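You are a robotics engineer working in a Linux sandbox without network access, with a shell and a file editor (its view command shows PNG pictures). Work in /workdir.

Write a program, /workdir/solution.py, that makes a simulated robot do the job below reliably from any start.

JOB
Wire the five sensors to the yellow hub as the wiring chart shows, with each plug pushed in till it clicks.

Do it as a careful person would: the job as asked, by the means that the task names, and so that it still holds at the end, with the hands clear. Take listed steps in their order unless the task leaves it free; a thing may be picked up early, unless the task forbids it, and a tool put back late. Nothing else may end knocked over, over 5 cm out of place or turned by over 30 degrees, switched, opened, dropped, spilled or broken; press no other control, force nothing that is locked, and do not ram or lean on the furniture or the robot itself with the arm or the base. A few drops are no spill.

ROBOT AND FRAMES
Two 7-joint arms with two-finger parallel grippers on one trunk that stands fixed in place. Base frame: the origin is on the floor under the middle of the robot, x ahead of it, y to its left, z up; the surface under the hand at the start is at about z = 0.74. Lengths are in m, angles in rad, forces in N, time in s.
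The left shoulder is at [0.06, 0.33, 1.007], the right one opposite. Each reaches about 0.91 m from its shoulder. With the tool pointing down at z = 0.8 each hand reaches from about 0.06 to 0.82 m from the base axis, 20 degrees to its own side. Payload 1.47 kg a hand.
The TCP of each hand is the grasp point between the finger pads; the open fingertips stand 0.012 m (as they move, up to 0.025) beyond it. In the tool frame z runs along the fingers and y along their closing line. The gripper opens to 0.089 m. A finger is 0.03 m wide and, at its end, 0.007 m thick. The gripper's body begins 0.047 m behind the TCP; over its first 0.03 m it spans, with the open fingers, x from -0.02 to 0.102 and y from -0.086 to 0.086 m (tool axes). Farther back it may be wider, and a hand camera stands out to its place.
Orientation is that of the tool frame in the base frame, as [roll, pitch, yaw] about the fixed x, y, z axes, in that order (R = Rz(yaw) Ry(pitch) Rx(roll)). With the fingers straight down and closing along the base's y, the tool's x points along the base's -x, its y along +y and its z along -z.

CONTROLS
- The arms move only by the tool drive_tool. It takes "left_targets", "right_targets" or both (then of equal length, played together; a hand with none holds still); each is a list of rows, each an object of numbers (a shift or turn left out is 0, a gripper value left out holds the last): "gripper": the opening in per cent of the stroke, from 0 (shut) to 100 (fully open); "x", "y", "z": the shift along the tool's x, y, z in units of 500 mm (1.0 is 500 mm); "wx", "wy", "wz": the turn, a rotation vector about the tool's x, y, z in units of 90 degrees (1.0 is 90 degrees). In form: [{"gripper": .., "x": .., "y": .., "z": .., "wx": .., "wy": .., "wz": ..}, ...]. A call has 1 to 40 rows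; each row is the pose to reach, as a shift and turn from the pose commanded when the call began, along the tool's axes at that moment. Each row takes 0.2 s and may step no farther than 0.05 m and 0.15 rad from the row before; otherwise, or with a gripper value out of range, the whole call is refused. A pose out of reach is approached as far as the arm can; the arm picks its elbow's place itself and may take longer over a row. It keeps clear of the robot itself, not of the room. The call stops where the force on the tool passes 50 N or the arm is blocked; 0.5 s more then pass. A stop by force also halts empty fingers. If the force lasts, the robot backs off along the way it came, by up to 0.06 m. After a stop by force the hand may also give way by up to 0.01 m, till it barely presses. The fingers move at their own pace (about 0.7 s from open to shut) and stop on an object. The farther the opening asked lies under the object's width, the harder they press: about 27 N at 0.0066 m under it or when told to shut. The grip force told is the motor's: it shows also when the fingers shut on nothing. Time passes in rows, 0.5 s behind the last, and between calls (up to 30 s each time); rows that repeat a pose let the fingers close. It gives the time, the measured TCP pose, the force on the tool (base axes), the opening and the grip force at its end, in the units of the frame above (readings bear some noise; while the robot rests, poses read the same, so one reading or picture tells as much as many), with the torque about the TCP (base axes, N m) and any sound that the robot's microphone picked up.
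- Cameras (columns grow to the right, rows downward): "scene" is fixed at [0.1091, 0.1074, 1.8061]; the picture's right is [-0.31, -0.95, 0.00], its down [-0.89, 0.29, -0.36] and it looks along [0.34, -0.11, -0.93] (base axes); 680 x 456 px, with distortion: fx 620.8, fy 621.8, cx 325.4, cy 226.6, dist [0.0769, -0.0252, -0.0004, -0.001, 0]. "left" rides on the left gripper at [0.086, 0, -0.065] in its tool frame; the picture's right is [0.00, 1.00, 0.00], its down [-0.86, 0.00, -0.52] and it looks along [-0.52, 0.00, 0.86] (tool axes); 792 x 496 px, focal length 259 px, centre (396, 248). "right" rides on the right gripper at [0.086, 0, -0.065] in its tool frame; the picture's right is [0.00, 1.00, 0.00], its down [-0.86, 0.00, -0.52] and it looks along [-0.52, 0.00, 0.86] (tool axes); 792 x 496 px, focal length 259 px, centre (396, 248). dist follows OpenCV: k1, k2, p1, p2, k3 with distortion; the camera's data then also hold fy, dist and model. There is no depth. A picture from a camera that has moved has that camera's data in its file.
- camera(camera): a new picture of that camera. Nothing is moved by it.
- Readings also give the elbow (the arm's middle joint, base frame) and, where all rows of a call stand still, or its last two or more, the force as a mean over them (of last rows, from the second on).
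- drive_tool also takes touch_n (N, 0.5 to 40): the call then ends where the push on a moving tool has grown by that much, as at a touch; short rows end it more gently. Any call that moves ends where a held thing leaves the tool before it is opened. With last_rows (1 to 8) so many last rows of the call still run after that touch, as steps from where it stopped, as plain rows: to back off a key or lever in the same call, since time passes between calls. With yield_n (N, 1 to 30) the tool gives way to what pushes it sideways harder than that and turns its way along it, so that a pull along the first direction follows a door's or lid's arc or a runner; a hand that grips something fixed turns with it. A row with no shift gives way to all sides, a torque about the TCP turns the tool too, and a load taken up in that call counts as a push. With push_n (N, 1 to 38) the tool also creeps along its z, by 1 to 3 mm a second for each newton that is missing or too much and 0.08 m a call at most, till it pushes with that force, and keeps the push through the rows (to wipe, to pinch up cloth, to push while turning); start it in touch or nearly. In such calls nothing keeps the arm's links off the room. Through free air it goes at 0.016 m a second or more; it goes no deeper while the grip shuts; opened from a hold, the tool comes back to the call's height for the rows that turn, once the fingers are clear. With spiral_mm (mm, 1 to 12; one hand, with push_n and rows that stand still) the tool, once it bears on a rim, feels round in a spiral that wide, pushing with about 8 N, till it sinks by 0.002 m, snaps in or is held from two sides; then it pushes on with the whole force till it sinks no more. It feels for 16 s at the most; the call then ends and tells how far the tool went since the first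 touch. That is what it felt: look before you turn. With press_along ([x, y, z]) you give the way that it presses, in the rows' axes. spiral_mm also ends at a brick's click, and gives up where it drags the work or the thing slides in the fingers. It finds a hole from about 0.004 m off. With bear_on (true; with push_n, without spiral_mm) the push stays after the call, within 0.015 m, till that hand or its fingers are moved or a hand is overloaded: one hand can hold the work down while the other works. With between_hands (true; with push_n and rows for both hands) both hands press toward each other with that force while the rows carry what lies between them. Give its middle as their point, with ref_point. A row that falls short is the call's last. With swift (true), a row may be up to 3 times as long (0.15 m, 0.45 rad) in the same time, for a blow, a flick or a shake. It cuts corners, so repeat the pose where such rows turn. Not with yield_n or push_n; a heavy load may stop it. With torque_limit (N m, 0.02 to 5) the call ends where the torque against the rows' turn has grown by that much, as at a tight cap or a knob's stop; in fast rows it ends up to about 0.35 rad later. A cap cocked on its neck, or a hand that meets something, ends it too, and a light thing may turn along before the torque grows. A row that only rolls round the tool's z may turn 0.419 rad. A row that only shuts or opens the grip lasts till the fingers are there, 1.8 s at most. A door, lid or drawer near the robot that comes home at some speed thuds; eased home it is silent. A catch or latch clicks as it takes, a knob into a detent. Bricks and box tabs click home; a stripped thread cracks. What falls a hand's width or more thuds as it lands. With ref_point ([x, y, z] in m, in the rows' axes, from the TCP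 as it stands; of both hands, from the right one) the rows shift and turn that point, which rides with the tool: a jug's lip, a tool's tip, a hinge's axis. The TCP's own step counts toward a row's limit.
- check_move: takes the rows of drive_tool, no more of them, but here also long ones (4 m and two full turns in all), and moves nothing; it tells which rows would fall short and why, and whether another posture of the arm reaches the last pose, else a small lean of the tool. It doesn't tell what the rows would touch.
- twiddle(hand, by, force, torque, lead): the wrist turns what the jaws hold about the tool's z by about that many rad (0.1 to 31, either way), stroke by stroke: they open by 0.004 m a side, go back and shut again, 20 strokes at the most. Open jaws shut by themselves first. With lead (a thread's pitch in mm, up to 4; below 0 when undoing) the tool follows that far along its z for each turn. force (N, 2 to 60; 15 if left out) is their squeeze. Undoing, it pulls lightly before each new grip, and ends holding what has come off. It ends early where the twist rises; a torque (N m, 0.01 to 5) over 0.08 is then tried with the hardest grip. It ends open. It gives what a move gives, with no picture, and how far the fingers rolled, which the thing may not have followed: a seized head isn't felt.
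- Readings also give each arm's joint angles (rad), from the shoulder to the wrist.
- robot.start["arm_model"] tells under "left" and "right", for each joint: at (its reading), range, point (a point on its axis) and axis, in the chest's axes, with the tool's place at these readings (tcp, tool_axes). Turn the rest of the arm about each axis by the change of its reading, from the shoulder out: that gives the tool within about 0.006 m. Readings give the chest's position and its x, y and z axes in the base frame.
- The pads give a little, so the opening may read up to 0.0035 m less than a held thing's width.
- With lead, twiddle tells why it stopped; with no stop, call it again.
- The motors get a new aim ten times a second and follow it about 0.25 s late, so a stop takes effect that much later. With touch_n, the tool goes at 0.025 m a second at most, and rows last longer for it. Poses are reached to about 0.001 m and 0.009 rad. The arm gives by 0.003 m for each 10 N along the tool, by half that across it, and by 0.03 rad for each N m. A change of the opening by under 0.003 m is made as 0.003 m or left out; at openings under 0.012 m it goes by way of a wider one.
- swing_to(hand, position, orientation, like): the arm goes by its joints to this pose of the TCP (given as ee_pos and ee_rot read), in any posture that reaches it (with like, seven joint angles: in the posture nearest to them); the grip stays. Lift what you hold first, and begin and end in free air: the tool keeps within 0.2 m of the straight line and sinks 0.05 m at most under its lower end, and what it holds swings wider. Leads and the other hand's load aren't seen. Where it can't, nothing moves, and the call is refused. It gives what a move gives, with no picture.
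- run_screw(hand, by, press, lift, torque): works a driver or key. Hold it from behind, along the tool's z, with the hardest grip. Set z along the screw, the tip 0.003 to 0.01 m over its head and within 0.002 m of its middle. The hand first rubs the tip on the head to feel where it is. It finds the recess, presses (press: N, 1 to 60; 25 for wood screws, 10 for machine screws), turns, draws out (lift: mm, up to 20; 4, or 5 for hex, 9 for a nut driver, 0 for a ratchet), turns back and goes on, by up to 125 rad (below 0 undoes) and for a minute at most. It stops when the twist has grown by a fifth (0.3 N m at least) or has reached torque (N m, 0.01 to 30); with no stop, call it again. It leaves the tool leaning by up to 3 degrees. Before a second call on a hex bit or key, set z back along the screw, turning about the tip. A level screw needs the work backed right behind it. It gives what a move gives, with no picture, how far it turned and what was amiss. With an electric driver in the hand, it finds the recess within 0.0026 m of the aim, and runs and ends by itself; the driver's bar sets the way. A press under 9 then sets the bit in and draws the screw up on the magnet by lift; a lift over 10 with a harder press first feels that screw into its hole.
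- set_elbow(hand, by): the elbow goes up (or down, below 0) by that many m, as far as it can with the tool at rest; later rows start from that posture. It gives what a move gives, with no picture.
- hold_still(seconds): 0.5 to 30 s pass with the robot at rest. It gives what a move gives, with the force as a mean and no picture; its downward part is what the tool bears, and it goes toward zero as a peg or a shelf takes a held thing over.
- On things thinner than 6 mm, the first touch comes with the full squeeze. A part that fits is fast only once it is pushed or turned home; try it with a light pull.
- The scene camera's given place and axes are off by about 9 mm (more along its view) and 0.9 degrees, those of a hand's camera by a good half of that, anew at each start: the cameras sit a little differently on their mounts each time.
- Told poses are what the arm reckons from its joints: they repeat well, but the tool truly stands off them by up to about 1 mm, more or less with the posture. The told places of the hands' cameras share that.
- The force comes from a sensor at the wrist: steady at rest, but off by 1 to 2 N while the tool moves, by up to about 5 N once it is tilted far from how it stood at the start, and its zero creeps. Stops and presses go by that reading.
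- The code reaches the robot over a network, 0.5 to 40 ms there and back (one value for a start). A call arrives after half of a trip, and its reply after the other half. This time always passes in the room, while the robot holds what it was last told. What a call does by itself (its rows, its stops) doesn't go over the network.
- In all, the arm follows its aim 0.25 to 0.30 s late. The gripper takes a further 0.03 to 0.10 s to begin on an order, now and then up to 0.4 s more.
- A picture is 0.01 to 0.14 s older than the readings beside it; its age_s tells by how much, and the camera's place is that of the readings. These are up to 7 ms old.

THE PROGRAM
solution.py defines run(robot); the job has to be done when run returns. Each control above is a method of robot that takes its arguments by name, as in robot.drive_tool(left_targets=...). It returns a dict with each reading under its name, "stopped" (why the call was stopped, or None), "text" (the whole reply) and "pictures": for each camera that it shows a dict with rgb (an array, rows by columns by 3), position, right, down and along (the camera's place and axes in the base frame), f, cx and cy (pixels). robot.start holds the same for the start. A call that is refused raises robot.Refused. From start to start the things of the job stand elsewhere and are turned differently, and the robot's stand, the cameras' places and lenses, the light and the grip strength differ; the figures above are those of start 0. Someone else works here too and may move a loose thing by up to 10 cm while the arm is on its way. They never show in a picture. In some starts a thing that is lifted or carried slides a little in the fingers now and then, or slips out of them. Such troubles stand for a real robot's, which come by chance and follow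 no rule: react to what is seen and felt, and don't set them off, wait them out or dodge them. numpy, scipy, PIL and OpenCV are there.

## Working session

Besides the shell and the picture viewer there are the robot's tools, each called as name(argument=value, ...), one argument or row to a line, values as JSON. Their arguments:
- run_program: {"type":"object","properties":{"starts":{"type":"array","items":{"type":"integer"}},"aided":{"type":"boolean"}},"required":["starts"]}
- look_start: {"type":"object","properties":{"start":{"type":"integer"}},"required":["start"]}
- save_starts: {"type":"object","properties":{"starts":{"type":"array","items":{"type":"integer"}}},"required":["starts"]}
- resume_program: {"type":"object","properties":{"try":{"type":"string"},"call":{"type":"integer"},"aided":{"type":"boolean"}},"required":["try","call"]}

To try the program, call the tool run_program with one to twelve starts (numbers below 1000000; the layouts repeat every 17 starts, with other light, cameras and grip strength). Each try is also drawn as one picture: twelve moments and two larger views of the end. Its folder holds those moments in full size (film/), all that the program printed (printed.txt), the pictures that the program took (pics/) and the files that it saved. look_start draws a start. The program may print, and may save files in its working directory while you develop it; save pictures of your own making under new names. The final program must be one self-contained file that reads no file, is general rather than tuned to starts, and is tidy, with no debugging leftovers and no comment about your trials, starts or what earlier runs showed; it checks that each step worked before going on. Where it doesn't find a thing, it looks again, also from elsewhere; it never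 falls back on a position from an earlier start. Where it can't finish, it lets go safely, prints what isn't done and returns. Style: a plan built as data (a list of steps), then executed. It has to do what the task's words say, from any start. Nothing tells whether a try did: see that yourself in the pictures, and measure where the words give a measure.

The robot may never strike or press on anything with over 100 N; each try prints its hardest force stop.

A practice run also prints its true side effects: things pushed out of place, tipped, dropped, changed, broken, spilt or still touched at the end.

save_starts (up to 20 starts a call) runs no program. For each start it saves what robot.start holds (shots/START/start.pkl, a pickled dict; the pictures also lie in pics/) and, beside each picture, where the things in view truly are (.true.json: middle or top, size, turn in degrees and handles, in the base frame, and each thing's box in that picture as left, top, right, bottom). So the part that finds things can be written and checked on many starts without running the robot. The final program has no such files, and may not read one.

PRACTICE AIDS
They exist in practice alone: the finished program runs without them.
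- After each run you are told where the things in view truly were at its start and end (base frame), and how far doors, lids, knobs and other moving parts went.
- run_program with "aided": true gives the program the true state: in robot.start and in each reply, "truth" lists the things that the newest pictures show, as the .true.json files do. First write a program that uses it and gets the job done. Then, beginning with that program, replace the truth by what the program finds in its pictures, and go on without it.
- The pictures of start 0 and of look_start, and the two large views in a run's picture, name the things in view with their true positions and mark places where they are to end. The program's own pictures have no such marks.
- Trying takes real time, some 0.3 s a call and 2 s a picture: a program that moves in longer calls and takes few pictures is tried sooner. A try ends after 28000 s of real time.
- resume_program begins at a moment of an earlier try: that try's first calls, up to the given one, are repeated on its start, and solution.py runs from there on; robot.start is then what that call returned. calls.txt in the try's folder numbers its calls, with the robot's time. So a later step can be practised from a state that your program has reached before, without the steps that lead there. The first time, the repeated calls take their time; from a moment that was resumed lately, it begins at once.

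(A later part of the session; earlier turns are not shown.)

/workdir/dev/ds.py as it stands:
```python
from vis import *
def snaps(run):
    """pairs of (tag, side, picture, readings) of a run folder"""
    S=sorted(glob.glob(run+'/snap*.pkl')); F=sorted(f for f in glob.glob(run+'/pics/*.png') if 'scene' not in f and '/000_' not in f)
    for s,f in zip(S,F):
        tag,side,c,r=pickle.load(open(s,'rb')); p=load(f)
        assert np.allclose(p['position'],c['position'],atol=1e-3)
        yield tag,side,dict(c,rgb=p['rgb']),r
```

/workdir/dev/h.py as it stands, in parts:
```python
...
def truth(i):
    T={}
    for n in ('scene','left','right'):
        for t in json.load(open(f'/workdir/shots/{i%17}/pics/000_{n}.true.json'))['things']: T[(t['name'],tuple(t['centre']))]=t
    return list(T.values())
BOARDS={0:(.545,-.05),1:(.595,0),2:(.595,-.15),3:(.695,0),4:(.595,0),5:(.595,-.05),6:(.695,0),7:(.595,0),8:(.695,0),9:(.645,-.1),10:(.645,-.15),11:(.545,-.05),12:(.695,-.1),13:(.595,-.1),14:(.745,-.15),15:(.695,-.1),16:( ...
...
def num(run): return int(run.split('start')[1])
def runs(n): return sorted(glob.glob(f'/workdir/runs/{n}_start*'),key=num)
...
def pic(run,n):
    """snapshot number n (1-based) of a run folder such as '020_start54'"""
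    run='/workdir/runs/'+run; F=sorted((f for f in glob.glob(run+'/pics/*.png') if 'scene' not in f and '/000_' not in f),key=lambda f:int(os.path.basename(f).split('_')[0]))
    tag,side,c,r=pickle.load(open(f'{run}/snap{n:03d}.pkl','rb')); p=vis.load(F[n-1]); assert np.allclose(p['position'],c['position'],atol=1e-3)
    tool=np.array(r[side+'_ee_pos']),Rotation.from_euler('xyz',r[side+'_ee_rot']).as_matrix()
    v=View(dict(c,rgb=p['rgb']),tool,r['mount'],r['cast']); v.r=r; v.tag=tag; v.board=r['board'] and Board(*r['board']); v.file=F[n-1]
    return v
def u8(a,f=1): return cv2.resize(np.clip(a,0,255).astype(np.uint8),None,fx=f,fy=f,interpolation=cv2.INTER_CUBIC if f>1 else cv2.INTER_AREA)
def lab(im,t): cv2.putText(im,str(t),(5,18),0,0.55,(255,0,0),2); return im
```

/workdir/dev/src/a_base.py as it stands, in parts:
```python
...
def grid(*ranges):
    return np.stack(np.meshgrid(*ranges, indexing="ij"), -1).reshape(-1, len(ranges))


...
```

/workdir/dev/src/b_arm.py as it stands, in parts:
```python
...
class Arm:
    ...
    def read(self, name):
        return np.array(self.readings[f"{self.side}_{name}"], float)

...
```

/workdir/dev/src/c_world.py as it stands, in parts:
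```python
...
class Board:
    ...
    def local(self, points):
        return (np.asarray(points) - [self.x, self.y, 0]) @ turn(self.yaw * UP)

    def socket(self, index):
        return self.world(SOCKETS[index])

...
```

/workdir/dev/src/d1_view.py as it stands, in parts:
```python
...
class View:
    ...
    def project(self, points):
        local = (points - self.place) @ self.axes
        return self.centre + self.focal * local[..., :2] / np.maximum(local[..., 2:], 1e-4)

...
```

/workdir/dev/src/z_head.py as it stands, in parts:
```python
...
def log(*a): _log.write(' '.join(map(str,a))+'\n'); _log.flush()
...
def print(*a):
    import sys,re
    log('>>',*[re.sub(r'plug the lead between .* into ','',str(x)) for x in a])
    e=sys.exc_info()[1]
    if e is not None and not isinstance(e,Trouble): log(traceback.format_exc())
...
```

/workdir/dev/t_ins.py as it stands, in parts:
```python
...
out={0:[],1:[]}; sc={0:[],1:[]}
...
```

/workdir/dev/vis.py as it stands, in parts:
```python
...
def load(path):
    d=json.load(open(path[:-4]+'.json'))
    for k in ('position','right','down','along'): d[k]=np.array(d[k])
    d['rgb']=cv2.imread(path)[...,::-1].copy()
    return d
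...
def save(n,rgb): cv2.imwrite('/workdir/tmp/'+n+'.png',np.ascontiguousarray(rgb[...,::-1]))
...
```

```bash
cd /workdir/dev; python3 - <<E
from h import *
ims=[]
for n in (62,67,58):
    v=pic('020_start57',n); print(v.tag)
    im=u8(v.rgb); p=v.project(v.board.socket(1)); cv2.circle(im,tuple(int(x) for x in p),14,(255,0,0),1)
    ims.append(lab(im,n))
import glob
ims.append(u8(cv2.resize(vis.load(sorted(glob.glob('/workdir/runs/020_start57/pics/*scene.png'))[-1])['rgb'],(792,496))))
vis.save('a',vis.grid(ims,2))
E
```

```text
hover<g
hover<g
look<look_twice
```

View /workdir/tmp/a.png

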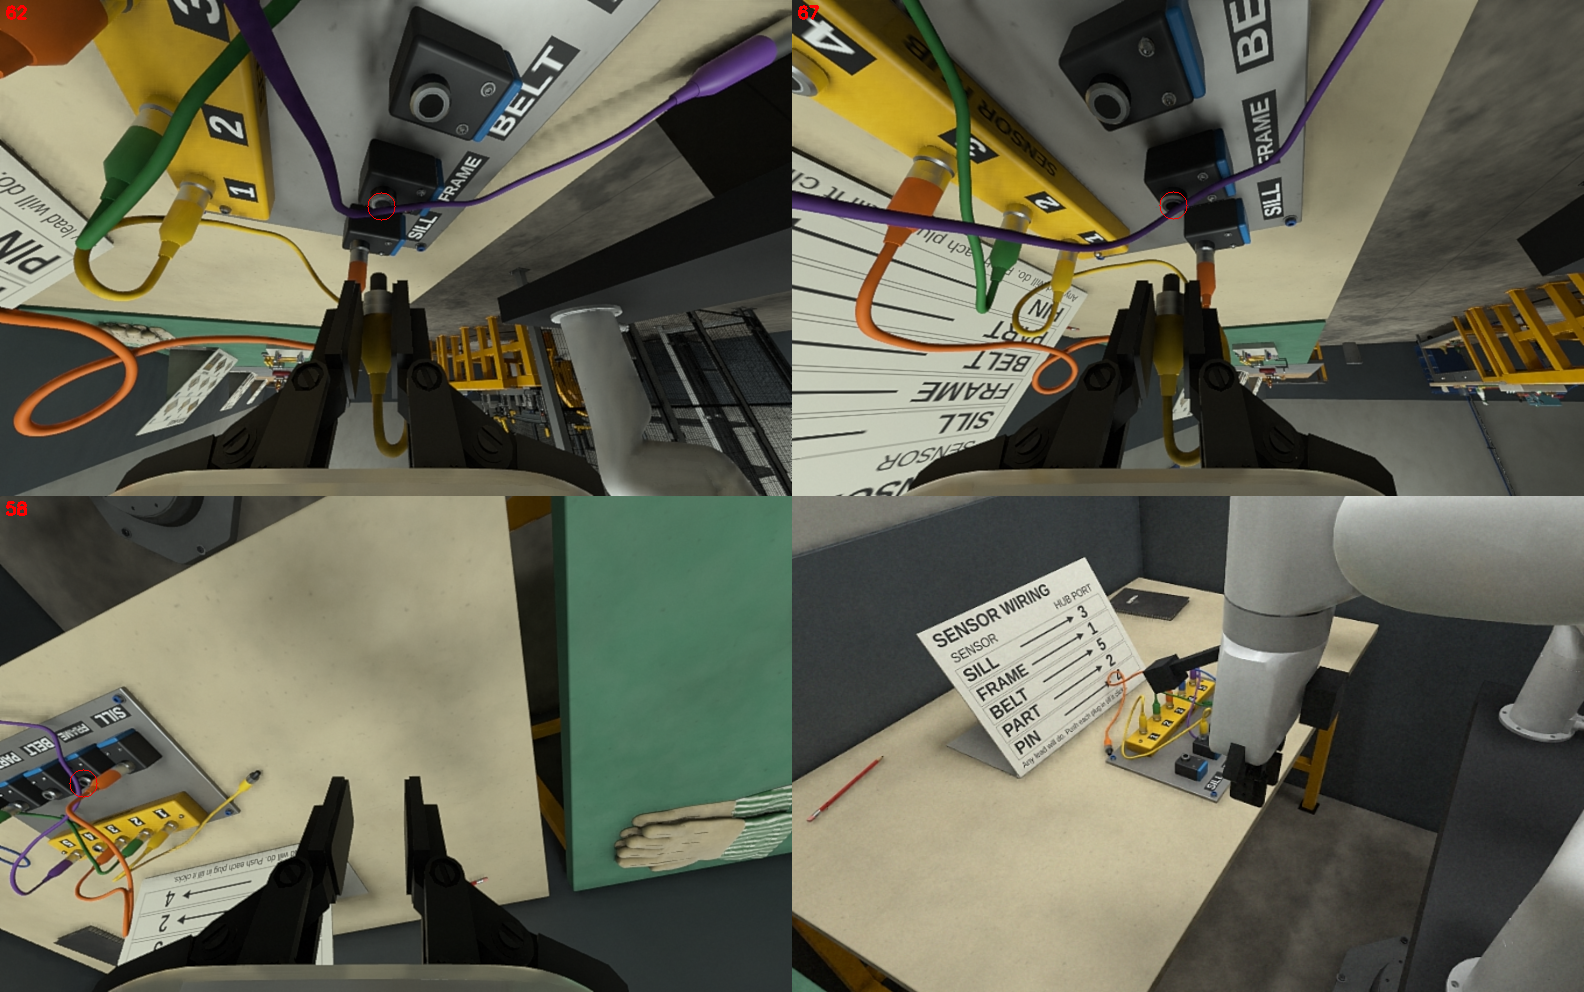

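```bash
cd /workdir/dev; cat ds.py | head -30; python3 - <<E
from h import *
import re
for run in runs('020'):
    S=sorted(glob.glob(run+'/snap*.pkl')); r=pickle.load(open(S[-1],'rb'))[3]; B=Board(*r['board'])
    L=open(run+'/log.txt').read().split('\n'); out=[]; sock=None; first=None
    for i,l in enumerate(L):
        m=re.match(r'  hover socket (\d) heading (\d+)',l)
        if m: sock=int(m[1]); hd=int(m[2])
        if l.startswith('>> done') and sock in (6,9,0,5,4):
            f=[x for x in L[i:i+12] if x.startswith('  found')]
            if f:
                m=re.search(r'<(\w\w) \[([^\]]*)\] h(\d+) t(\d+)',f[0]); p=B.local(np.array(eval(m[2])))
                out.append(f"{sock}:H{hd-np.degrees(B.yaw):.0f} ({p[0]:.2f},{p[1]:.2f},{(p[2]-.7475)*1e3:.0f})")
            else: out.append(f"{sock}:H{hd-np.degrees(B.yaw):.0f} ?")
            sock=None
    print(num(run),f"({B.x:.2f},{B.y:.2f},{np.degrees(B.yaw):.0f})",*out)
E
```

```text
from vis import *
def snaps(run):
    """pairs of (tag, side, picture, readings) of a run folder"""
    S=sorted(glob.glob(run+'/snap*.pkl')); F=sorted(f for f in glob.glob(run+'/pics/*.png') if 'scene' not in f and '/000_' not in f)
    for s,f in zip(S,F):
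        tag,side,c,r=pickle.load(open(s,'rb')); p=load(f)
        assert np.allclose(p['position'],c['position'],atol=1e-3)
        yield tag,side,dict(c,rgb=p['rgb']),r
52 (0.59,0.00,0) 6:H270 (-0.11,0.26,0) 9:H70 (-0.18,-0.37,0) 0:H300 (-0.13,0.32,0) 5:H200 (-0.05,0.39,0) 4:H70 (-0.09,-0.26,3)
54 (0.69,-0.00,-0) 6:H150 (-0.12,0.25,0) 9:H120 (-0.14,-0.25,0) 0:H300 (-0.19,0.25,0) 5:H70 (-0.08,0.29,0)
55 (0.59,-0.00,0) 6:H270 (-0.11,0.29,0) 9:H70 (-0.22,-0.24,0) 0:H300 (-0.12,0.33,0) 5:H30 (-0.11,0.33,0) 4:H70 (-0.08,-0.37,0)
56 (0.59,-0.05,-0) 6:H260 (-0.18,0.29,0) 9:H50 (-0.15,-0.34,0) 0:H300 (-0.13,0.37,0) 5:H30 (-0.09,0.28,1) 4:H200 (-0.19,-0.33,0)
57 (0.69,-0.00,-0) 6:H240 (-0.15,0.19,-1) 9:H110 (-0.14,-0.28,0) 0:H300 (-0.23,0.36,0) 5:H70 (-0.02,0.24,0) 4:H70 (-0.22,-0.38,0)
58 (0.59,-0.00,-0) 6:H270 (-0.15,0.31,0) 9:H70 (-0.16,-0.34,0) 0:H300 (-0.13,0.33,0) 5:H30 (-0.09,0.26,0) 4:H70 (-0.13,-0.22,3)
59 (0.69,-0.00,-0) 6:H240 (-0.07,0.25,0) 9:H110 (-0.09,-0.33,0) 0:H300 (-0.18,0.39,0) 5:H70 (-0.04,0.21,0) 4:H70 (-0.12,-0.33,0)
60 (0.64,-0.10,0) 6:H230 (-0.11,0.29,0) 9:H70 (-0.15,-0.29,0) 0:H300 (-0.17,0.34,0) 5:H120 (-0.06,-0.29,0)
61 (0.64,-0.15,0) 6:H210 (-0.15,0.30,0) 9:H60 (-0.15,-0.28,0) 0:H250 (-0.12,0.40,0) 5:H120 (-0.12,0.03,20) 4:H70 (-0.16,-0.34,1)
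63 (0.69,-0.10,0) 6:H210 (-0.16,0.19,0) 9:H120 (-0.14,-0.30,1) 0:H250 (-0.17,0.39,0) 5:H120 (-0.16,0.19,2) 4:H70 (-0.07,-0.34,0)
65 (0.74,-0.15,0) 6:H180 (-0.08,0.21,0) 9:H110 (-0.24,-0.26,0) 0:H240 (-0.09,0.40,0) 5:H110 (-0.04,0.28,0) 4:H70 (-0.15,-0.30,0)
66 (0.69,-0.10,0) 6:H210 (-0.15,0.30,0) 9:H120 (-0.20,-0.28,0) 0:H250 ? 5:H190 (-0.02,0.27,0) 4:H70 (-0.14,-0.35,0)
```

```bash
cd /workdir/dev; ls ../runs/020_start52 | grep -v snap; python3 - <<E
from h import *
import re
for run in runs('020'):
    L=open(run+'/log.txt').read().split('\n'); out=[]
    for i,l in enumerate(L):
        if 'snap' in l and l.startswith('     t='):
            m=re.search(r'true \[([^\]]*)\] tilt (\d+).*F \[([^\]]*)\]',L[i+2]); n=re.search(r'F \[([^\]]*)\]',L[i-1])
            if m: out.append(f"{m[1].split()[2]}/{m[2]}/{float(n[1].split()[2]):.0f}")
    S=sorted(glob.glob(run+'/snap*.pkl')); r=pickle.load(open(S[-1],'rb'))[3]
    print(num(run),*out); print('    ',[(t['name'][:2],t['centre'][2],t['tilt']) for t in r['truth'] if t['name'].endswith('plug')])
E
```

```text
calls.txt
film
film.png
log.txt
pics
printed.txt
solution.py
52 -11./3/16 -11./2/13 -11./2/14 -11./1/14 -11./0/14 -11./3/14 -11./0/12 -11./2/21 -11./1/15 -11./2/14
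     [('ye', 0.796, 0), ('ye', 0.8, 3), ('or', 0.796, 2), ('or', 0.8, 0), ('gr', 0.8, 3), ('gr', 0.796, 1), ('pu', 0.8, 0), ('pu', 0.796, 2), ('bl', 0.8, 2), ('bl', 0.796, 1)]
54 -11./1/14 -11./2/14 -11./0/16 -11./2/15 -11./2/17 -11./1/15 -11./1/14 -11./1/18
     [('ye', 0.8, 1), ('ye', 0.796, 0), ('or', 0.796, 0), ('or', 0.8, 1), ('gr', 0.8, 1), ('gr', 0.796, 1), ('pu', 0.8, 1), ('pu', 0.796, 0), ('bl', 0.008, 90), ('bl', 0.008, 90)]
55 -12./0/14 -11./3/16 -11./1/15 -11./1/16 -11./1/16 -11./3/16 -11./1/16 -11./1/20 -11./2/17 -11./4/19
     [('ye', 0.8, 1), ('ye', 0.796, 1), ('or', 0.796, 2), ('or', 0.8, 1), ('gr', 0.8, 4), ('gr', 0.796, 0), ('pu', 0.796, 1), ('pu', 0.8, 2), ('bl', 0.8, 2), ('bl', 0.796, 3)]
56 -11./2/16 -11./1/13 -11./1/15 -11./2/16 -11./1/13 -11./3/14 -11./3/15 -10./4/18 -11./0/15 -11./0/14
     [('ye', 0.796, 2), ('ye', 0.802, 2), ('or', 0.796, 2), ('or', 0.8, 2), ('gr', 0.8, 1), ('gr', 0.796, 1), ('pu', 0.8, 1), ('pu', 0.796, 1), ('bl', 0.8, 0), ('bl', 0.796, 0)]
57 -11./2/14 -11./1/15 -11./1/14 -11./1/15 -11./2/16 -11./1/15 -11./1/16 -10./1/21 -11./0/15 -11./1/14 -11./2/19
     [('ye', 0.8, 2), ('ye', 0.796, 0), ('or', 0.796, 3), ('or', 0.747, 90), ('gr', 0.796, 1), ('gr', 0.8, 2), ('pu', 0.796, 1), ('pu', 0.8, 2), ('bl', 0.796, 0), ('bl', 0.801, 2)]
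58 -11./3/16 -11./2/15 -11./2/14 -11./0/16 -11./6/18 -11./3/15 -11./2/14 -10./1/23 -11./0/15 -11./3/14
     [('ye', 0.796, 2), ('ye', 0.801, 1), ('or', 0.796, 3), ('or', 0.8, 1), ('gr', 0.8, 3), ('gr', 0.796, 2), ('pu', 0.8, 0), ('pu', 0.796, 3), ('bl', 0.8, 2), ('bl', 0.796, 1)]
59 -11./1/15 -11./2/14 -10./2/13 -11./3/13 -11./3/16 -11./1/16 -11./4/17 -10./1/20 -11./2/16 -11./1/14
     [('ye', 0.796, 3), ('ye', 0.801, 0), ('or', 0.796, 0), ('or', 0.8, 2), ('gr', 0.8, 2), ('gr', 0.796, 0), ('pu', 0.797, 2), ('pu', 0.8, 2), ('bl', 0.8, 1), ('bl', 0.796, 1)]
60 -11./1/13 -11./1/15 -11./3/19 -11./4/20 -11./2/14 -11./1/15 -11./2/16 -11./2/19
     [('ye', 0.796, 1), ('ye', 0.8, 0), ('or', 0.008, 90), ('or', 0.008, 90), ('gr', 0.8, 2), ('gr', 0.796, 2), ('pu', 0.796, 2), ('pu', 0.8, 1), ('bl', 0.796, 2), ('bl', 0.8, 3)]
61 -11./1/15 -11./3/16 -11./4/17 -11./1/15 -11./1/14 -11./3/18 -11./1/13 -11./3/22 -11./0/15
     [('ye', 0.796, 2), ('ye', 0.8, 1), ('or', 0.796, 1), ('or', 0.767, 46), ('gr', 0.8, 2), ('gr', 0.796, 1), ('pu', 0.796, 2), ('pu', 0.8, 0), ('bl', 0.8, 2), ('bl', 0.796, 0)]
63 -11./2/14 -11./2/14 -11./3/16 -11./1/14 -11./2/16 -11./1/14 -11./1/11 -11./1/16 -11./2/16 -11./1/15 -11./1/18
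     [('ye', 0.796, 1), ('ye', 0.8, 3), ('or', 0.796, 1), ('or', 0.8, 2), ('gr', 0.796, 1), ('gr', 0.8, 3), ('pu', 0.796, 2), ('pu', 0.8, 1), ('bl', 0.796, 1), ('bl', 0.8, 1)]
65 -11./1/14 -11./4/14 -11./1/14 -11./1/14 -11./1/15 -11./0/14 -11./1/17 -11./1/17 -12./0/15 -11./1/17
     [('ye', 0.796, 0), ('ye', 0.8, 1), ('or', 0.8, 1), ('or', 0.796, 1), ('gr', 0.8, 3), ('gr', 0.797, 2), ('pu', 0.8, 1), ('pu', 0.796, 2), ('bl', 0.8, 0), ('bl', 0.796, 1)]
66 -11./1/14 -11./1/14 -11./0/15 -11./1/15 -11./1/15 -12./0/16 -11./1/18 -11./1/16 -11./1/16
     [('ye', 0.8, 0), ('ye', 0.796, 0), ('or', 0.8, 1), ('or', 0.51, 2), ('gr', 0.8, 3), ('gr', 0.796, 0), ('pu', 0.796, 0), ('pu', 0.8, 2), ('bl', 0.8, 1), ('bl', 0.796, 1)]
```

```bash
cd /workdir/runs; for s in 56 58 59; do echo == $s; grep -A40 "hover socket 1" 020_start$s/log.txt | grep -B7 -A3 "snap " | cut -c1-150; done; cd ../dev; python3 - <<E
from h import *
for s in (56,58,59):
    run=f'/workdir/runs/020_start{s}'; o=[]
    for f in sorted(glob.glob(run+'/snap*.pkl'))[-22:]:
        r=pickle.load(open(f,'rb'))[3]; B=Board(*r['board'])
        o+=[(int(r['clock']),t['centre'][2],t['tilt']) for t in r['truth'] if t['name'].endswith('plug') and np.linalg.norm((t['centre']-B.socket(1))[:2])<0.005 and t['centre'][2]<.81]
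    print(s,o)
E
```

```text
== 56
     t=638.2 {} tip [-0.9 -0.2 -8.5] true [ 1. -1. -6.] tilt 4 lean -30.1 F [-0.7 -0.1 15.6] gf 24.2  
     t=639.0 {} tip [-0.9 -0.3 -8.7] true [ 1. -1. -6.] tilt 5 lean -30.4 F [-0.5  2.9 17.6] gf 24.7  
     t=639.8 {} tip [-0.9 -0.3 -9.1] true [ 1. -1. -6.] tilt 4 lean -29.9 F [-0.3  3.6 18.7] gf 24.6  
     t=640.5 {} tip [-1.2 -0.5 -9. ] true [ 1. -1. -7.] tilt 6 lean -31.5 F [-0.6  3.3 19. ] gf 24.2  
     t=641.3 {} tip [-1.6 -0.5 -8.9] true [ 2. -0. -6.] tilt 8 lean -34.3 F [-1.6  3.6 18.8] gf 24.1  
     t=642.0 {} tip [-1.2 -0.4 -8.9] true [ 1. -1. -6.] tilt 5 lean -31.2 F [ 2.   4.5 17.5] gf 24.9  
     t=642.8 {} tip [-1.  -0.4 -9.8] true [ 0. -0. -7.] tilt 3 lean -28.6 F [ 3.2  3.7 17.7] gf 24.4  
     t=643.5 {} tip [ -0.7  -0.5 -12.9] true [ -1.  -0. -10.] tilt 0 lean -26.2 F [ 2.6  3.1 13.2] gf 24.2 snap 
     t=644.4 {} tip [ -1.1  -0.3 -12.7] true [  0.  -0. -10.] tilt 3 lean -29.3 F [ 0.9 -0.1 10. ] gf 24.6  
     t=645.1 {} tip [ -1.3  -0.4 -12.4] true [  0.  -1. -10.] tilt 4 lean -30.3 F [ 0.8 -1.3  7.2] gf 23.7  
  insert calls 32 tilt 9 aim [-0.5  0.7] t=645
== 58
     t=821.0 {} tip [ 0.6  0.6 -6.4] true [-0.  1. -6.] tilt 1 lean -29.6 F [-0.9 -1.  10.8] gf 21.9  
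     t=821.8 {} tip [ 0.7  0.4 -6.8] true [ 1.  0. -6.] tilt 2 lean -30.2 F [-0.4  0.1 14. ] gf 21.8  
     t=822.5 {} tip [ 0.6  0.4 -7.2] true [-0.  1. -7.] tilt 2 lean -30.0 F [ 1.8  0.2 16.2] gf 22.3  
     t=823.3 {} tip [ 0.4  0.4 -7.8] true [-0.  1. -7.] tilt 2 lean -29.8 F [ 2.1  0.3 17.7] gf 22.2  
     t=824.0 {} tip [ 0.3  0.3 -8.1] true [-0.  1. -7.] tilt 1 lean -29.9 F [ 4.1  1.1 18.9] gf 22.6  
     t=824.8 {} tip [ 0.3  0.4 -8.1] true [ 1.  0. -8.] tilt 3 lean -31.5 F [ 2.1  1.1 20.6] gf 22.1  
     t=825.5 {} tip [-0.3  0.5 -8.1] true [ 1. -0. -8.] tilt 5 lean -34.3 F [-0.9  0.4 22.7] gf 22.3  
     t=826.3 {} tip [  0.2   0.4 -10.9] true [ -0.   1. -10.] tilt 2 lean -30.7 F [ 1.8  3.1 14.1] gf 22.0 snap 
     t=827.0 {} tip [  0.2   0.4 -11. ] true [ -0.   1. -10.] tilt 1 lean -30.2 F [3.1 4.5 6.4] gf 22.0  
     t=827.8 {} tip [  0.2   0.3 -11. ] true [ -0.   1. -10.] tilt 1 lean -30.2 F [2.8 3.  3.6] gf 22.0  
  insert calls 23 tilt 1 aim [1. 1.] t=828
== 59
     t=661.5 {} tip [ 0.5  0.1 -4.4] true [ 0.  0. -4.] tilt 1 lean -29.9 F [-0.7 -0.2 10.4] gf 18.8  
     t=662.3 {} tip [ 0.8 -0.  -5.5] true [ 0.  0. -5.] tilt 1 lean -29.7 F [ 1.   0.5 12.9] gf 19.7  
     t=663.0 {} tip [ 0.6 -0.  -6.6] true [ 0.  0. -6.] tilt 1 lean -30.3 F [ 1.5  2.1 13.9] gf 19.3  
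     t=663.8 {} tip [ 0.7 -0.1 -7.1] true [ 0.  0. -7.] tilt 1 lean -30.2 F [ 2.3  2.8 15.9] gf 19.3  
     t=664.6 {} tip [ 0.6 -0.1 -7.7] true [ 0.  0. -7.] tilt 1 lean -30.2 F [ 2.4  3.6 18.2] gf 19.1  
     t=665.4 {} tip [ 0.5  0.2 -7.7] true [ 1.  1. -7.] tilt 2 lean -31.6 F [ 2.6  3.6 17.7] gf 19.4  
     t=666.1 {} tip [ 0.5  0.1 -7.9] true [ 1. -0. -7.] tilt 5 lean -33.9 F [ 0.8  3.6 19.9] gf 19.3  
     t=666.9 {} tip [  0.6  -0.  -10.4] true [  0.   0. -10.] tilt 1 lean -30.3 F [ 0.4  4.4 15.6] gf 19.6 snap 
     t=667.7 {} tip [  0.5  -0.  -10.4] true [  0.   0. -10.] tilt 1 lean -30.3 F [-0.4  4.3 11.4] gf 19.1  
     t=668.5 {} tip [  0.6  -0.1 -10.5] true [  0.   0. -10.] tilt 1 lean -29.9 F [-0.7  2.   8.4] gf 19.4  
  insert calls 26 tilt 1 aim [1.3 1.4] t=668
56 [(678, 0.802, 2), (679, 0.802, 2), (682, 0.802, 2), (684, 0.802, 2), (687, 0.802, 2), (688, 0.802, 2), (695, 0.802, 2), (703, 0.802, 2), (710, 0.802, 2), (729, 0.802, 2), (731, 0.802, 2), (734, 0.802, 2), (735, 0.802, 2), (737, 0.802, 2), (738, 0.802, 2), (741, 0.802, 2), (742, 0.802, 2), (748, 0.802, 2), (761, 0.802, 2), (768, 0.802, 2), (803, 0.802, 2), (805, 0.802, 2)]
58 [(837, 0.801, 1), (838, 0.801, 1), (848, 0.801, 1), (861, 0.801, 1), (863, 0.801, 1), (869, 0.801, 1), (877, 0.801, 1), (887, 0.801, 1), (916, 0.801, 1), (917, 0.801, 1), (924, 0.801, 1), (937, 0.801, 1), (942, 0.801, 1), (964, 0.801, 1), (965, 0.801, 1)]
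59 [(678, 0.801, 0), (680, 0.801, 0), (685, 0.801, 0), (699, 0.801, 0), (709, 0.801, 0), (734, 0.801, 0), (735, 0.801, 0), (744, 0.801, 0), (754, 0.801, 0), (756, 0.801, 0), (761, 0.801, 0), (775, 0.801, 0), (787, 0.801, 0), (829, 0.801, 0), (831, 0.801, 0)]
```

```bash
cd /workdir/runs; grep -c "did not click" 020_start*/log.txt; grep -c "did not find the hole" 020_start*/log.txt;  for s in 52 56 57 58 59 65; do echo == $s; grep -B22 "did not click" 020_start$s/log.txt | grep "t=\|>>" | cut -c10-120 | tail -n 21 | awk 'NR%2==1'; done
```

```text
020_start52/log.txt:2
020_start54/log.txt:0
020_start55/log.txt:0
020_start56/log.txt:0
020_start57/log.txt:2
020_start58/log.txt:1
020_start59/log.txt:1
020_start60/log.txt:0
020_start61/log.txt:0
020_start63/log.txt:0
020_start65/log.txt:1
020_start66/log.txt:0
020_start52/log.txt:1
020_start54/log.txt:0
020_start55/log.txt:0
020_start56/log.txt:1
020_start57/log.txt:4
020_start58/log.txt:0
020_start59/log.txt:0
020_start60/log.txt:0
020_start61/log.txt:0
020_start63/log.txt:0
020_start65/log.txt:1
020_start66/log.txt:0
== 52
1.0 {} tip [-0.3  3.1 -2.6] true [-0.  3.  0.] tilt 1 lean -30.2 F [-2.   1.9  3.4] gf 23.1  
2.5 {} tip [-0.3  3.2 -2.7] true [-0.  3.  0.] tilt 1 lean -30.7 F [-2.6  2.1  9.2] gf 23.0  
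4.1 {} tip [-0.3  3.2 -2.7] true [-0.  3.  0.] tilt 1 lean -30.3 F [-1.3 -1.5 13.9] gf 23.1  
5.6 {} tip [-0.3  3.3 -2.7] true [-0.  3.  0.] tilt 1 lean -30.3 F [-1.3 -2.3 18.1] gf 22.7  
7.2 {} tip [-0.6  3.3 -2.6] true [1. 2. 0.] tilt 1 lean -32.5 F [-0.9 -0.6 20.2] gf 23.2  
8.7 {} tip [-0.2  3.3 -2.8] true [ 1.  2. -1.] tilt 0 lean -30.9 F [-2.6  2.2 19.4] gf 23.0  
0.2 {} tip [-0.1  3.  -2.6] true [-2.  2.  0.] tilt 4 lean -26.5 F [-0.   1.2 18.3] gf 22.8  
1.8 {} tip [-0.3  3.2 -2.9] true [-0.  3.  0.] tilt 1 lean -30.5 F [ 0.1  0.  15.2] gf 23.5  
3.3 {} tip [-0.6  3.4 -2.8] true [-0.  3.  0.] tilt 1 lean -30.4 F [ 0.7 -1.8  5.9] gf 23.2  
5.9 {} tip [-1.4  4.4 21. ] true [-1.  3. 23.] tilt 1 lean -30.9 F [-1.5  0.8 -0.7] gf 22.8  
: the plug did not click
== 56
== 57
60.2 {} tip [-1.7  0.7 -3.1] true [-1.  1. -3.] tilt 4 lean -29.8 F [-0.8 -0.8  5. ] gf 20.7  
61.6 {} tip [-1.7  0.6 -4.3] true [-1.  1. -4.] tilt 4 lean -30.0 F [-0.9  0.1  9.9] gf 20.1  
63.1 {} tip [-1.7  0.6 -6. ] true [-1.  1. -6.] tilt 5 lean -29.4 F [ 2.3  0.5 14.2] gf 21.0  
64.6 {} tip [-1.9  0.7 -6.2] true [-0.  1. -6.] tilt 4 lean -30.1 F [ 3.2 -0.5 17.6] gf 20.5  
66.1 {} tip [-1.9  0.6 -6.8] true [ 0.  0. -6.] tilt 3 lean -31.3 F [ 2.5  0.1 21.5] gf 21.3  
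67.6 {} tip [-2.1  0.7 -7.1] true [-0.  1. -7.] tilt 4 lean -31.2 F [ 4.4 -2.9 17. ] gf 21.1  
69.1 {} tip [-1.3  0.6 -7.7] true [-1.  1. -7.] tilt 8 lean -26.6 F [ 4.7 -2.3 18. ] gf 21.1  
70.6 {} tip [-2.   0.8 -8. ] true [-0.  1. -8.] tilt 4 lean -30.1 F [-1.9  0.7 18.1] gf 20.7  
72.0 {} tip [-1.9  0.7 -8. ] true [-0.  1. -8.] tilt 4 lean -30.0 F [-2.5 -0.5  8.3] gf 20.9  
74.5 {} tip [-1.6  2.2 15. ] true [-0.  2. 15.] tilt 4 lean -30.2 F [ 1.  -0.4  0. ] gf 21.1  
 5 from the left: the plug did not click
== 58
6.2 {} tip [-0.4 -1.3  3.3] true [-0. -1.  3.] tilt 1 lean -30.3 F [-0.7 -1.8  4.9] gf 26.1  
7.7 {} tip [-0.7 -1.5  2.1] true [-0. -1.  1.] tilt 1 lean -30.0 F [-2.1 -4.3  7.9] gf 25.7  
9.2 {} tip [-1.6 -2.1  0. ] true [-1. -2.  0.] tilt 2 lean -30.0 F [-0.2 -5.6 10.1] gf 26.2  
0.7 {} tip [-1.2 -2.2 -0. ] true [-0. -1. -1.] tilt 1 lean -30.5 F [-3.6 -1.9 17.8] gf 25.4  
2.2 {} tip [-1.4 -2.2 -0.1] true [ 0. -2. -1.] tilt 2 lean -31.7 F [-2.9  0.7 19.5] gf 25.8  
3.8 {} tip [-1.2 -2.5 -0.1] true [-1. -3. -1.] tilt 0 lean -30.0 F [ 0.5  1.8 19.3] gf 25.8  
5.3 {} tip [-1.3 -2.6  0.3] true [-2. -2.  0.] tilt 4 lean -25.7 F [ 4.9 -1.  18.2] gf 25.9  
6.9 {} tip [-2.1 -2.3 -0.1] true [-1. -2. -1.] tilt 0 lean -30.2 F [ 3.8 -1.  14.7] gf 26.1  
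8.4 {} tip [-2.1 -2.2 -0.1] true [-1. -2. -1.] tilt 0 lean -30.3 F [-1.  -1.2  7.1] gf 26.5  
0.9 {} tip [ 0.2 -2.  24.5] true [ 1. -2. 24.] tilt 0 lean -30.3 F [-0.3  0.3 -0.1] gf 26.0  
: the plug did not click
== 59
4.3 {} tip [-2.1 -0.3 -4.2] true [-3.  0. -3.] tilt 4 lean -30.0 F [0.8 0.4 5.2] gf 18.8  
5.8 {} tip [-2.1 -0.2 -6.4] true [-3.  0. -5.] tilt 4 lean -29.8 F [ 0.  -2.4  8.5] gf 18.6  
7.4 {} tip [-1.8 -0.2 -7.1] true [-3.  0. -6.] tilt 4 lean -30.0 F [-0.3 -0.5 11.5] gf 18.8  
8.9 {} tip [-2.1 -0.1 -7.6] true [-3.  0. -7.] tilt 4 lean -30.0 F [-0.2  2.  14.7] gf 18.9  
0.4 {} tip [-2.3 -0.3 -8.4] true [-1. -0. -8.] tilt 2 lean -31.8 F [-1.2  2.4 17.8] gf 18.5  
2.0 {} tip [-2.1 -0.2 -9. ] true [-2.  1. -8.] tilt 4 lean -30.0 F [-1.2  0.6 19.1] gf 19.2  
3.5 {} tip [-0.8  0.1 -9.2] true [-3.  0. -8.] tilt 6 lean -25.9 F [ 1.5  1.6 19.7] gf 18.0  
5.1 {} tip [-1.9 -0.1 -9.4] true [-2.  1. -8.] tilt 4 lean -29.9 F [ 1.4  1.4 16.8] gf 18.6  
6.6 {} tip [-1.9 -0.1 -9.3] true [-2.  1. -8.] tilt 4 lean -29.9 F [1.7 2.4 8.1] gf 19.0  
9.2 {} tip [-2.8 -3.2 11.4] true [-2. -2. 11.] tilt 4 lean -30.0 F [-0.1  0.8  0.1] gf 19.0  
 4 from the left: the plug did not click
== 65
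5.8 {} tip [-0.5 -0.  -3.5] true [-1. -0. -3.] tilt 1 lean -30.3 F [-0.1 -2.6  5.2] gf 23.8  
7.4 {} tip [-0.4  0.  -4.6] true [-1. -0. -4.] tilt 2 lean -30.2 F [-0.  -2.1  8.4] gf 23.7  
9.0 {} tip [-0.6 -0.1 -6.5] true [-1.  1. -6.] tilt 1 lean -30.5 F [ 1.1 -2.6 10.9] gf 24.2  
0.4 {} tip [-0.6 -0.1 -7. ] true [-0. -1. -6.] tilt 1 lean -30.5 F [-0.9  0.4 12.5] gf 23.1  
1.9 {} tip [-0.6 -0.  -7.7] true [ 0.  0. -7.] tilt 1 lean -32.4 F [-1.6  0.5 15.6] gf 23.8  
3.4 {} tip [-0.5  0.  -8.1] true [-1. -0. -8.] tilt 2 lean -30.1 F [-0.1 -0.8 19.1] gf 23.5  
4.9 {} tip [ 0.   0.  -8.6] true [-2.  0. -8.] tilt 5 lean -26.4 F [ 1.  -1.5 19.4] gf 23.6  
6.6 {} tip [-0.7  0.1 -8.6] true [-1.  1. -8.] tilt 2 lean -30.3 F [-1.1  4.  14.5] gf 23.7  
8.1 {} tip [-0.7 -0.2 -8.4] true [-1.  1. -8.] tilt 2 lean -30.0 F [-2.2  4.3  8.5] gf 23.8  
0.6 {} tip [ 0.7 -3.   9.9] true [ 1. -2. 10.] tilt 2 lean -29.7 F [-0.  -0.4  0. ] gf 22.9  
 2 from the left: the plug did not click
```

```bash
cd /workdir/runs; for s in 52 56 65; do echo == $s; grep -B46 "did not find the hole" 020_start$s/log.txt | grep -v " pic " | cut -c1-125 | awk 'NR<9||NR%5==1'; done; echo; for s in 020_start*; do echo $s $(grep -A2 "hover socket" $s/log.txt | grep touch_n | sed 's/.*true \[\([^]]*\)\].*/\1/' | awk '{printf "%s ",$3}'); done
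```

```text
== 52
  closed w=0.0152 gf=2.7  z 0.7475 ('pu', 90) [-2.1 -0.7  0.5]
  nose 1.1 s=23.5 96
  closed w=0.0147 gf=23.8  z 0.7476 ('pu', 96) [-1.1  0.1  1.4]
  hover socket 9 heading 330 slide 0.6 hole [ 1.043 -0.206  0.   ]
     t=208.7 {} tip [-0.6 -1.   4.5] true [ 1. -0.  5.] tilt 11 lean -30.2 F [ 1.6 -0.4 -1.1] gf 23.8  
     t=210.8 {'touch_n': 2.5} tip [-0.5 -0.5 -1.6] true [ 1. -0. -1.] tilt 11 lean -30.2 F [ 1.6 -0.8 -0.5] gf 24.0  
     t=211.6 {} tip [-0.6 -0.6 -1.6] true [ 1. -0. -1.] tilt 11 lean -30.3 F [ 1.1 -1.3  1.6] gf 23.1  
     t=212.4 {} tip [-0.6 -0.6 -1.6] true [ 1. -0. -1.] tilt 11 lean -30.1 F [-0.3 -1.5  5.5] gf 24.2  
     t=217.1 {} tip [-0.5 -2.2 -1.3] true [ 1. -2.  0.] tilt 12 lean -30.0 F [ 0.8 -2.2  4.4] gf 24.2  
     t=224.9 {} tip [-1.8 -0.1 -1.7] true [-0.  0. -1.] tilt 12 lean -30.0 F [ 0.4 -2.9  4.6] gf 23.6  
     t=232.8 {} tip [-0.4 -2.8 -1.4] true [ 1. -2.  0.] tilt 12 lean -30.0 F [ 0.7 -2.   4.3] gf 23.3  
     t=240.7 {} tip [ 0.9  1.4 -1.4] true [3. 1. 0.] tilt 12 lean -30.0 F [ 0.7 -2.6  4.1] gf 24.0  
     t=248.5 {} tip [-3.3 -0.5 -2.1] true [-2. -1. -1.] tilt 12 lean -29.9 F [ 0.9 -1.3  2.6] gf 24.0  
     t=256.4 {} tip [ 2.2  0.6 -1.6] true [4. 1. 0.] tilt 12 lean -30.0 F [ 0.7 -2.2  4.1] gf 23.9  
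     t=261.8 {} tip [-0.3 -2.1 -1.4] true [ 1. -2.  0.] tilt 12 lean -30.2 F [0.7 1.7 1.6] gf 23.9  
== 56
  nose 2.4 s=20.1 104
  nose -1.3 s=20.9 90
  closed w=0.015 gf=24.7  z 0.7475 ('ye', 90) [ 0.1  0.2 -0.5]
  hover socket 1 heading 290 slide -0.6 hole [ 0.154 -0.162  0.   ]
     t=505.7 {} tip [ 0.4 -0.1  5.7] true [-0. -0.  5.] tilt 0 lean -30.2 F [ 0.2  0.9 -0.5] gf 24.8  
     t=507.8 {'touch_n': 2.5} tip [ 1.  -0.6 -0.6] true [-0. -0. -0.] tilt 1 lean -30.1 F [-0.4  0.8  0.8] gf 25.0  
     t=508.6 {} tip [ 1.2 -0.6 -0.8] true [ 1. -1. -0.] tilt 0 lean -30.3 F [-0.5  0.3  1.2] gf 24.6  
     t=509.3 {} tip [ 0.7 -0.8 -2. ] true [-0. -0. -1.] tilt 0 lean -30.2 F [-1.   0.2  3.2] gf 24.4  
     t=514.0 {} tip [ 0.4 -1.1 -2. ] true [-0. -0. -1.] tilt 1 lean -29.8 F [-0.9  0.   3.4] gf 25.0  
     t=521.8 {} tip [-0.8  0.4 -1.6] true [-1.  1. -0.] tilt 1 lean -29.7 F [-1.   0.6  3.5] gf 24.9  
     t=529.5 {} tip [ 0.  -2.4 -1.3] true [ 1. -2. -1.] tilt 1 lean -30.1 F [-0.7  0.1  3.3] gf 24.8  
     t=537.3 {} tip [ 1.1  1.5 -1.4] true [ 1.  1. -1.] tilt 1 lean -30.2 F [-0.8  0.3  3.4] gf 24.4  
     t=545.1 {} tip [-2.3 -0.2 -1.5] true [-3. -0. -1.] tilt 1 lean -29.7 F [-1.   0.4  3.6] gf 24.5  
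     t=552.9 {} tip [ 2.   2.1 -1.7] true [ 2.  2. -0.] tilt 1 lean -30.5 F [-1.1  0.1  4.6] gf 24.7  
     t=558.3 {} tip [ 1.1 -1.7 -1.8] true [ 1. -2. -1.] tilt 1 lean -30.3 F [-1.5  2.9  1.9] gf 25.3  
== 65
  closed w=0.0148 gf=2.3  z 0.7475 ('bl', 90) [-1.1 -0.4  0.5]
  nose -0.9 s=26.7 90
  closed w=0.0148 gf=24.2  z 0.7475 ('bl', 90) [-2.2 -0.9 -0.5]
  hover socket 4 heading 70 slide 2.7 hole [-0.367 -0.453  0.   ]
     t=725.8 {} tip [-0.2  0.1  4.8] true [-0.  1.  4.] tilt 1 lean -29.8 F [-0.5 -0.6 -0.5] gf 24.7  
     t=727.9 {'touch_n': 2.5} tip [ 0.8  0.6 -0.4] true [ 1.  1. -1.] tilt 0 lean -29.5 F [-0.4 -0.6  0.3] gf 24.7  
     t=728.7 {} tip [ 0.3  0.5 -0.8] true [-0.  1. -1.] tilt 1 lean -30.1 F [-0.4  1.3  2.5] gf 24.1  
     t=729.4 {} tip [ 0.2  0.6 -1.5] true [-0.  1. -2.] tilt 0 lean -29.8 F [-0.9  0.8  2.8] gf 23.8  
     t=734.0 {} tip [ 0.8  0.4 -1.4] true [-0.  1. -2.] tilt 1 lean -29.7 F [-0.4  1.8  3.2] gf 24.3  
     t=741.8 {} tip [ 0.3  0.7 -1. ] true [-0.  1. -1.] tilt 1 lean -29.4 F [ 0.7 -2.   2.4] gf 24.4  
     t=749.5 {} tip [ 0.7 -1.6 -0.3] true [ 1. -1. -1.] tilt 2 lean -29.7 F [-1.2  1.7  4.8] gf 24.2  
     t=757.2 {} tip [ 1.1  0.9 -1. ] true [ 1.  1. -1.] tilt 2 lean -29.7 F [-1.4 -2.4  2.1] gf 24.2  
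     t=765.0 {} tip [-2.3  0.3 -0.3] true [-3.  1. -1.] tilt 2 lean -29.7 F [-1.1  1.1  3.8] gf 24.6  
     t=772.7 {} tip [ 2.8  2.7 -0.4] true [ 2.  3. -0.] tilt 2 lean -29.8 F [-1.4  0.9  4.1] gf 24.0  
     t=778.0 {} tip [ 1.1  0.8 -1.7] true [ 1.  1. -2.] tilt 2 lean -29.4 F [ 1.8 -2.1  1.6] gf 24.1  

020_start52 -1. -1. -1. -1. -1. -1. -1. -2. 4. -1. -0. -2. -1.
020_start54 -1. -2. -1. -1. -1. -2. -3. -1.
020_start55 -1. -3. -1. -2. -2. -2. -1. -1. -1. -3.
020_start56 -2. -1. -1. -2. -2. -1. -1. -0. -1. -1. -3.
020_start57 -2. -1. -2. -2. -1. -1. -2. -3. 4. 4. 4. 4. -1. -1. -1. -1. -2. -1.
020_start58 -3. -2. 5. -2. -2. -1. -3. -1. -1. -0. -1.
020_start59 -3. -2. -1. -1. -2. -2. -1. -2. -1. -2. -3.
020_start60 -3. -2. -1. -2. -1. -1. -1. -2.
020_start61 -1. -1. -1. -2. -2. -2. -1. -1. -1.
020_start63 -1. -1. -1. -1. -2. -2. -1. -2. -1. -1. -2.
020_start65 -2. -2. -1. -1. -1. -1. -2. -1. -2. -1. -1. -1.
020_start66 -1. -3. -1. -3. -2. -2. -1. -0. -2.
```

```bash
cd /workdir/dev; python3 - <<E
from h import *
for i in range(17):
    bx,by=BOARDS[i]
    T=truth(i); seen=set(); o=[]
    for t in T:
        n=t['name']
        if n in seen or any(k in n for k in ('plug','lead','sensor','hub','port','socket','plate','board','cable')): continue
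        seen.add(n); c=np.array(t.get('centre') or t.get('top'))
        o.append(f"{n}({c[0]-bx:.2f},{c[1]-by:.2f},{c[2]:.2f})")
    print(i,*o)
print(truth(0)[0])
E
```

```text
0 wiring chart(0.21,-0.04,0.87)
1
2 wiring chart(0.24,-0.07,0.87)
3
4
5
6
7
8
9
10 wiring chart(0.23,0.08,0.87)
11
12
13
14
15
16 wiring chart(0.19,0.04,0.87)
{'name': 'yellow lead', 'centre': [0.615, 0.423, 0.743], 'corners': [[0.508, 0.432, 0.747], [0.514, 0.387, 0.747], [0.707, 0.416, 0.742], [0.699, 0.449, 0.742]], 'top_z': 0.747, 'box': [686, 212, 774, 302]}
```

```bash
cd /workdir/runs; cat 020_start*/log.txt | grep "^>>" | grep -v "done:" | sed 's/.*: //' | sort | uniq -c | sort -rn; for s in 020_start*; do grep -B7 "slid out" $s/log.txt | grep "route\|closed\|nose\|slid" | cut -c1-150 | sed "s/^/${s: -2} /; s/ 0.747\]/]/g; s/ r0 / /g"; done
```

```text
     74 no loose plug of the lead is in sight
     15 the plug does not sit right in the fingers
      9 the plug slid out of the fingers
      7 the plug did not find the hole
      7 the plug did not click
      5 the fingers did not close on the plug
      2 the plug does not lie flat in the fingers
      2 the plug does not come to lie within reach
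      2 the held thing left the tool; the commanded pose is now the measured one)
      2 sensor 5 from the left
      2 port 4
      2 >> sensor 3 from the left is empty again
      1 the plug met no socket
      1 the plug is not where it was seen
      1 the force on the tool passed its limit at 50 N (the readings are from after the stop); the commanded pose is now the measured one)
      1 sensor 2 from the left
      1 sensor 1 from the left
      1 port 3
      1 >> there is no room for a second view
      1 >> sensor 1 from the left is empty again
57   route to 3: cost 5.9 left s20 [[0.545 0.191] h169 m0.86] stage [[0.64  0.314] h100 m1.00]
57   closed w=0.0139 gf=22.1  z 0.7475 ('gr', 90) [-1.6  0.8  0.5]
57 >> sensor 4 from the left: the plug slid out of the fingers
57   route to 1: cost 3.9 left s0 [[0.734 0.275 0.751] h197 r-21 m0.83] stage [[0.543 0.237] h220 m1.00]
57   closed w=0.0149 gf=2.2  z 0.7432 ('ye', 76) [-1.5  0.3 -1.4]
57   nose 2.0 s=19.4 102
57 >> sensor 2 from the left: the plug slid out of the fingers
57   route to 2: cost 3.8 right s0 [[ 0.586 -0.257 ] h308 m0.89] stage [[ 0.547 -0.345 ] h280 m1.00]
57   closed w=0.0149 gf=21.0  z 0.7475 ('pu', 83) [-1.9  0.9  1.5]
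57 >> sensor 3 from the left: the plug slid out of the fingers
61   route to 1: cost 6.2 right s55 [[ 0.523 -0.117  0.767] h305 r-45 m0.71] stage [[0.594 0.087] h320 m1.00]
61   closed w=0.0151 gf=1.8  z 0.7503 ('or', 41) [1.3 0.9 1.2]
61 >> sensor 2 from the left: the plug slid out of the fingers
63   route to 3: cost 5.2 left s20 ASIDE [[0.535 0.092] h169 m0.86] stage [[0.531 0.137] h220 m1.00]
63   closed w=0.0141 gf=1.0  z 0.7475 ('gr', 90) [-1.5  1.  -0.5]
63 >> sensor 4 from the left: the plug slid out of the fingers
63   route to 3: cost 5.7 left s20 [[0.537 0.091] h169 m0.88] stage [[0.572 0.146] h240 m1.00]
63   closed w=0.0141 gf=27.6  z 0.7475 ('gr', 90) [0.  0.7 0.5]
63 >> sensor 4 from the left: the plug slid out of the fingers
63   route to 5: cost 3.6 left s0 [[0.644 0.233] h121 m0.88] stage [[0.585 0.304] h120 m1.00]
63   closed w=0.0148 gf=1.2  z 0.7475 ('ye', 90) [-1.4  0.  -0.5]
63 >> port 1: the plug slid out of the fingers
63   route to 1: cost 5.2 left s40 [[0.534 0.091 0.753] h157 r-21 m0.88] stage [[0.559 0.304] h120 m1.00]
63   closed w=0.0148 gf=1.4  z 0.7445 ('ye', 74) [ 0.6  0.3 -2. ]
63 >> sensor 2 from the left: the plug slid out of the fingers
66   route to 0: cost 3.9 left s0 [[0.61  0.245] h159 m0.88] stage [[0.613 0.245] h100 m1.00]
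66   closed w=0.0148 gf=1.7  z 0.7475 ('or', 90) [-1.5  0.5 -0.5]
66   nose 0.0 s=36.3 90
66 >> sensor 1 from the left: the plug slid out of the fingers
```

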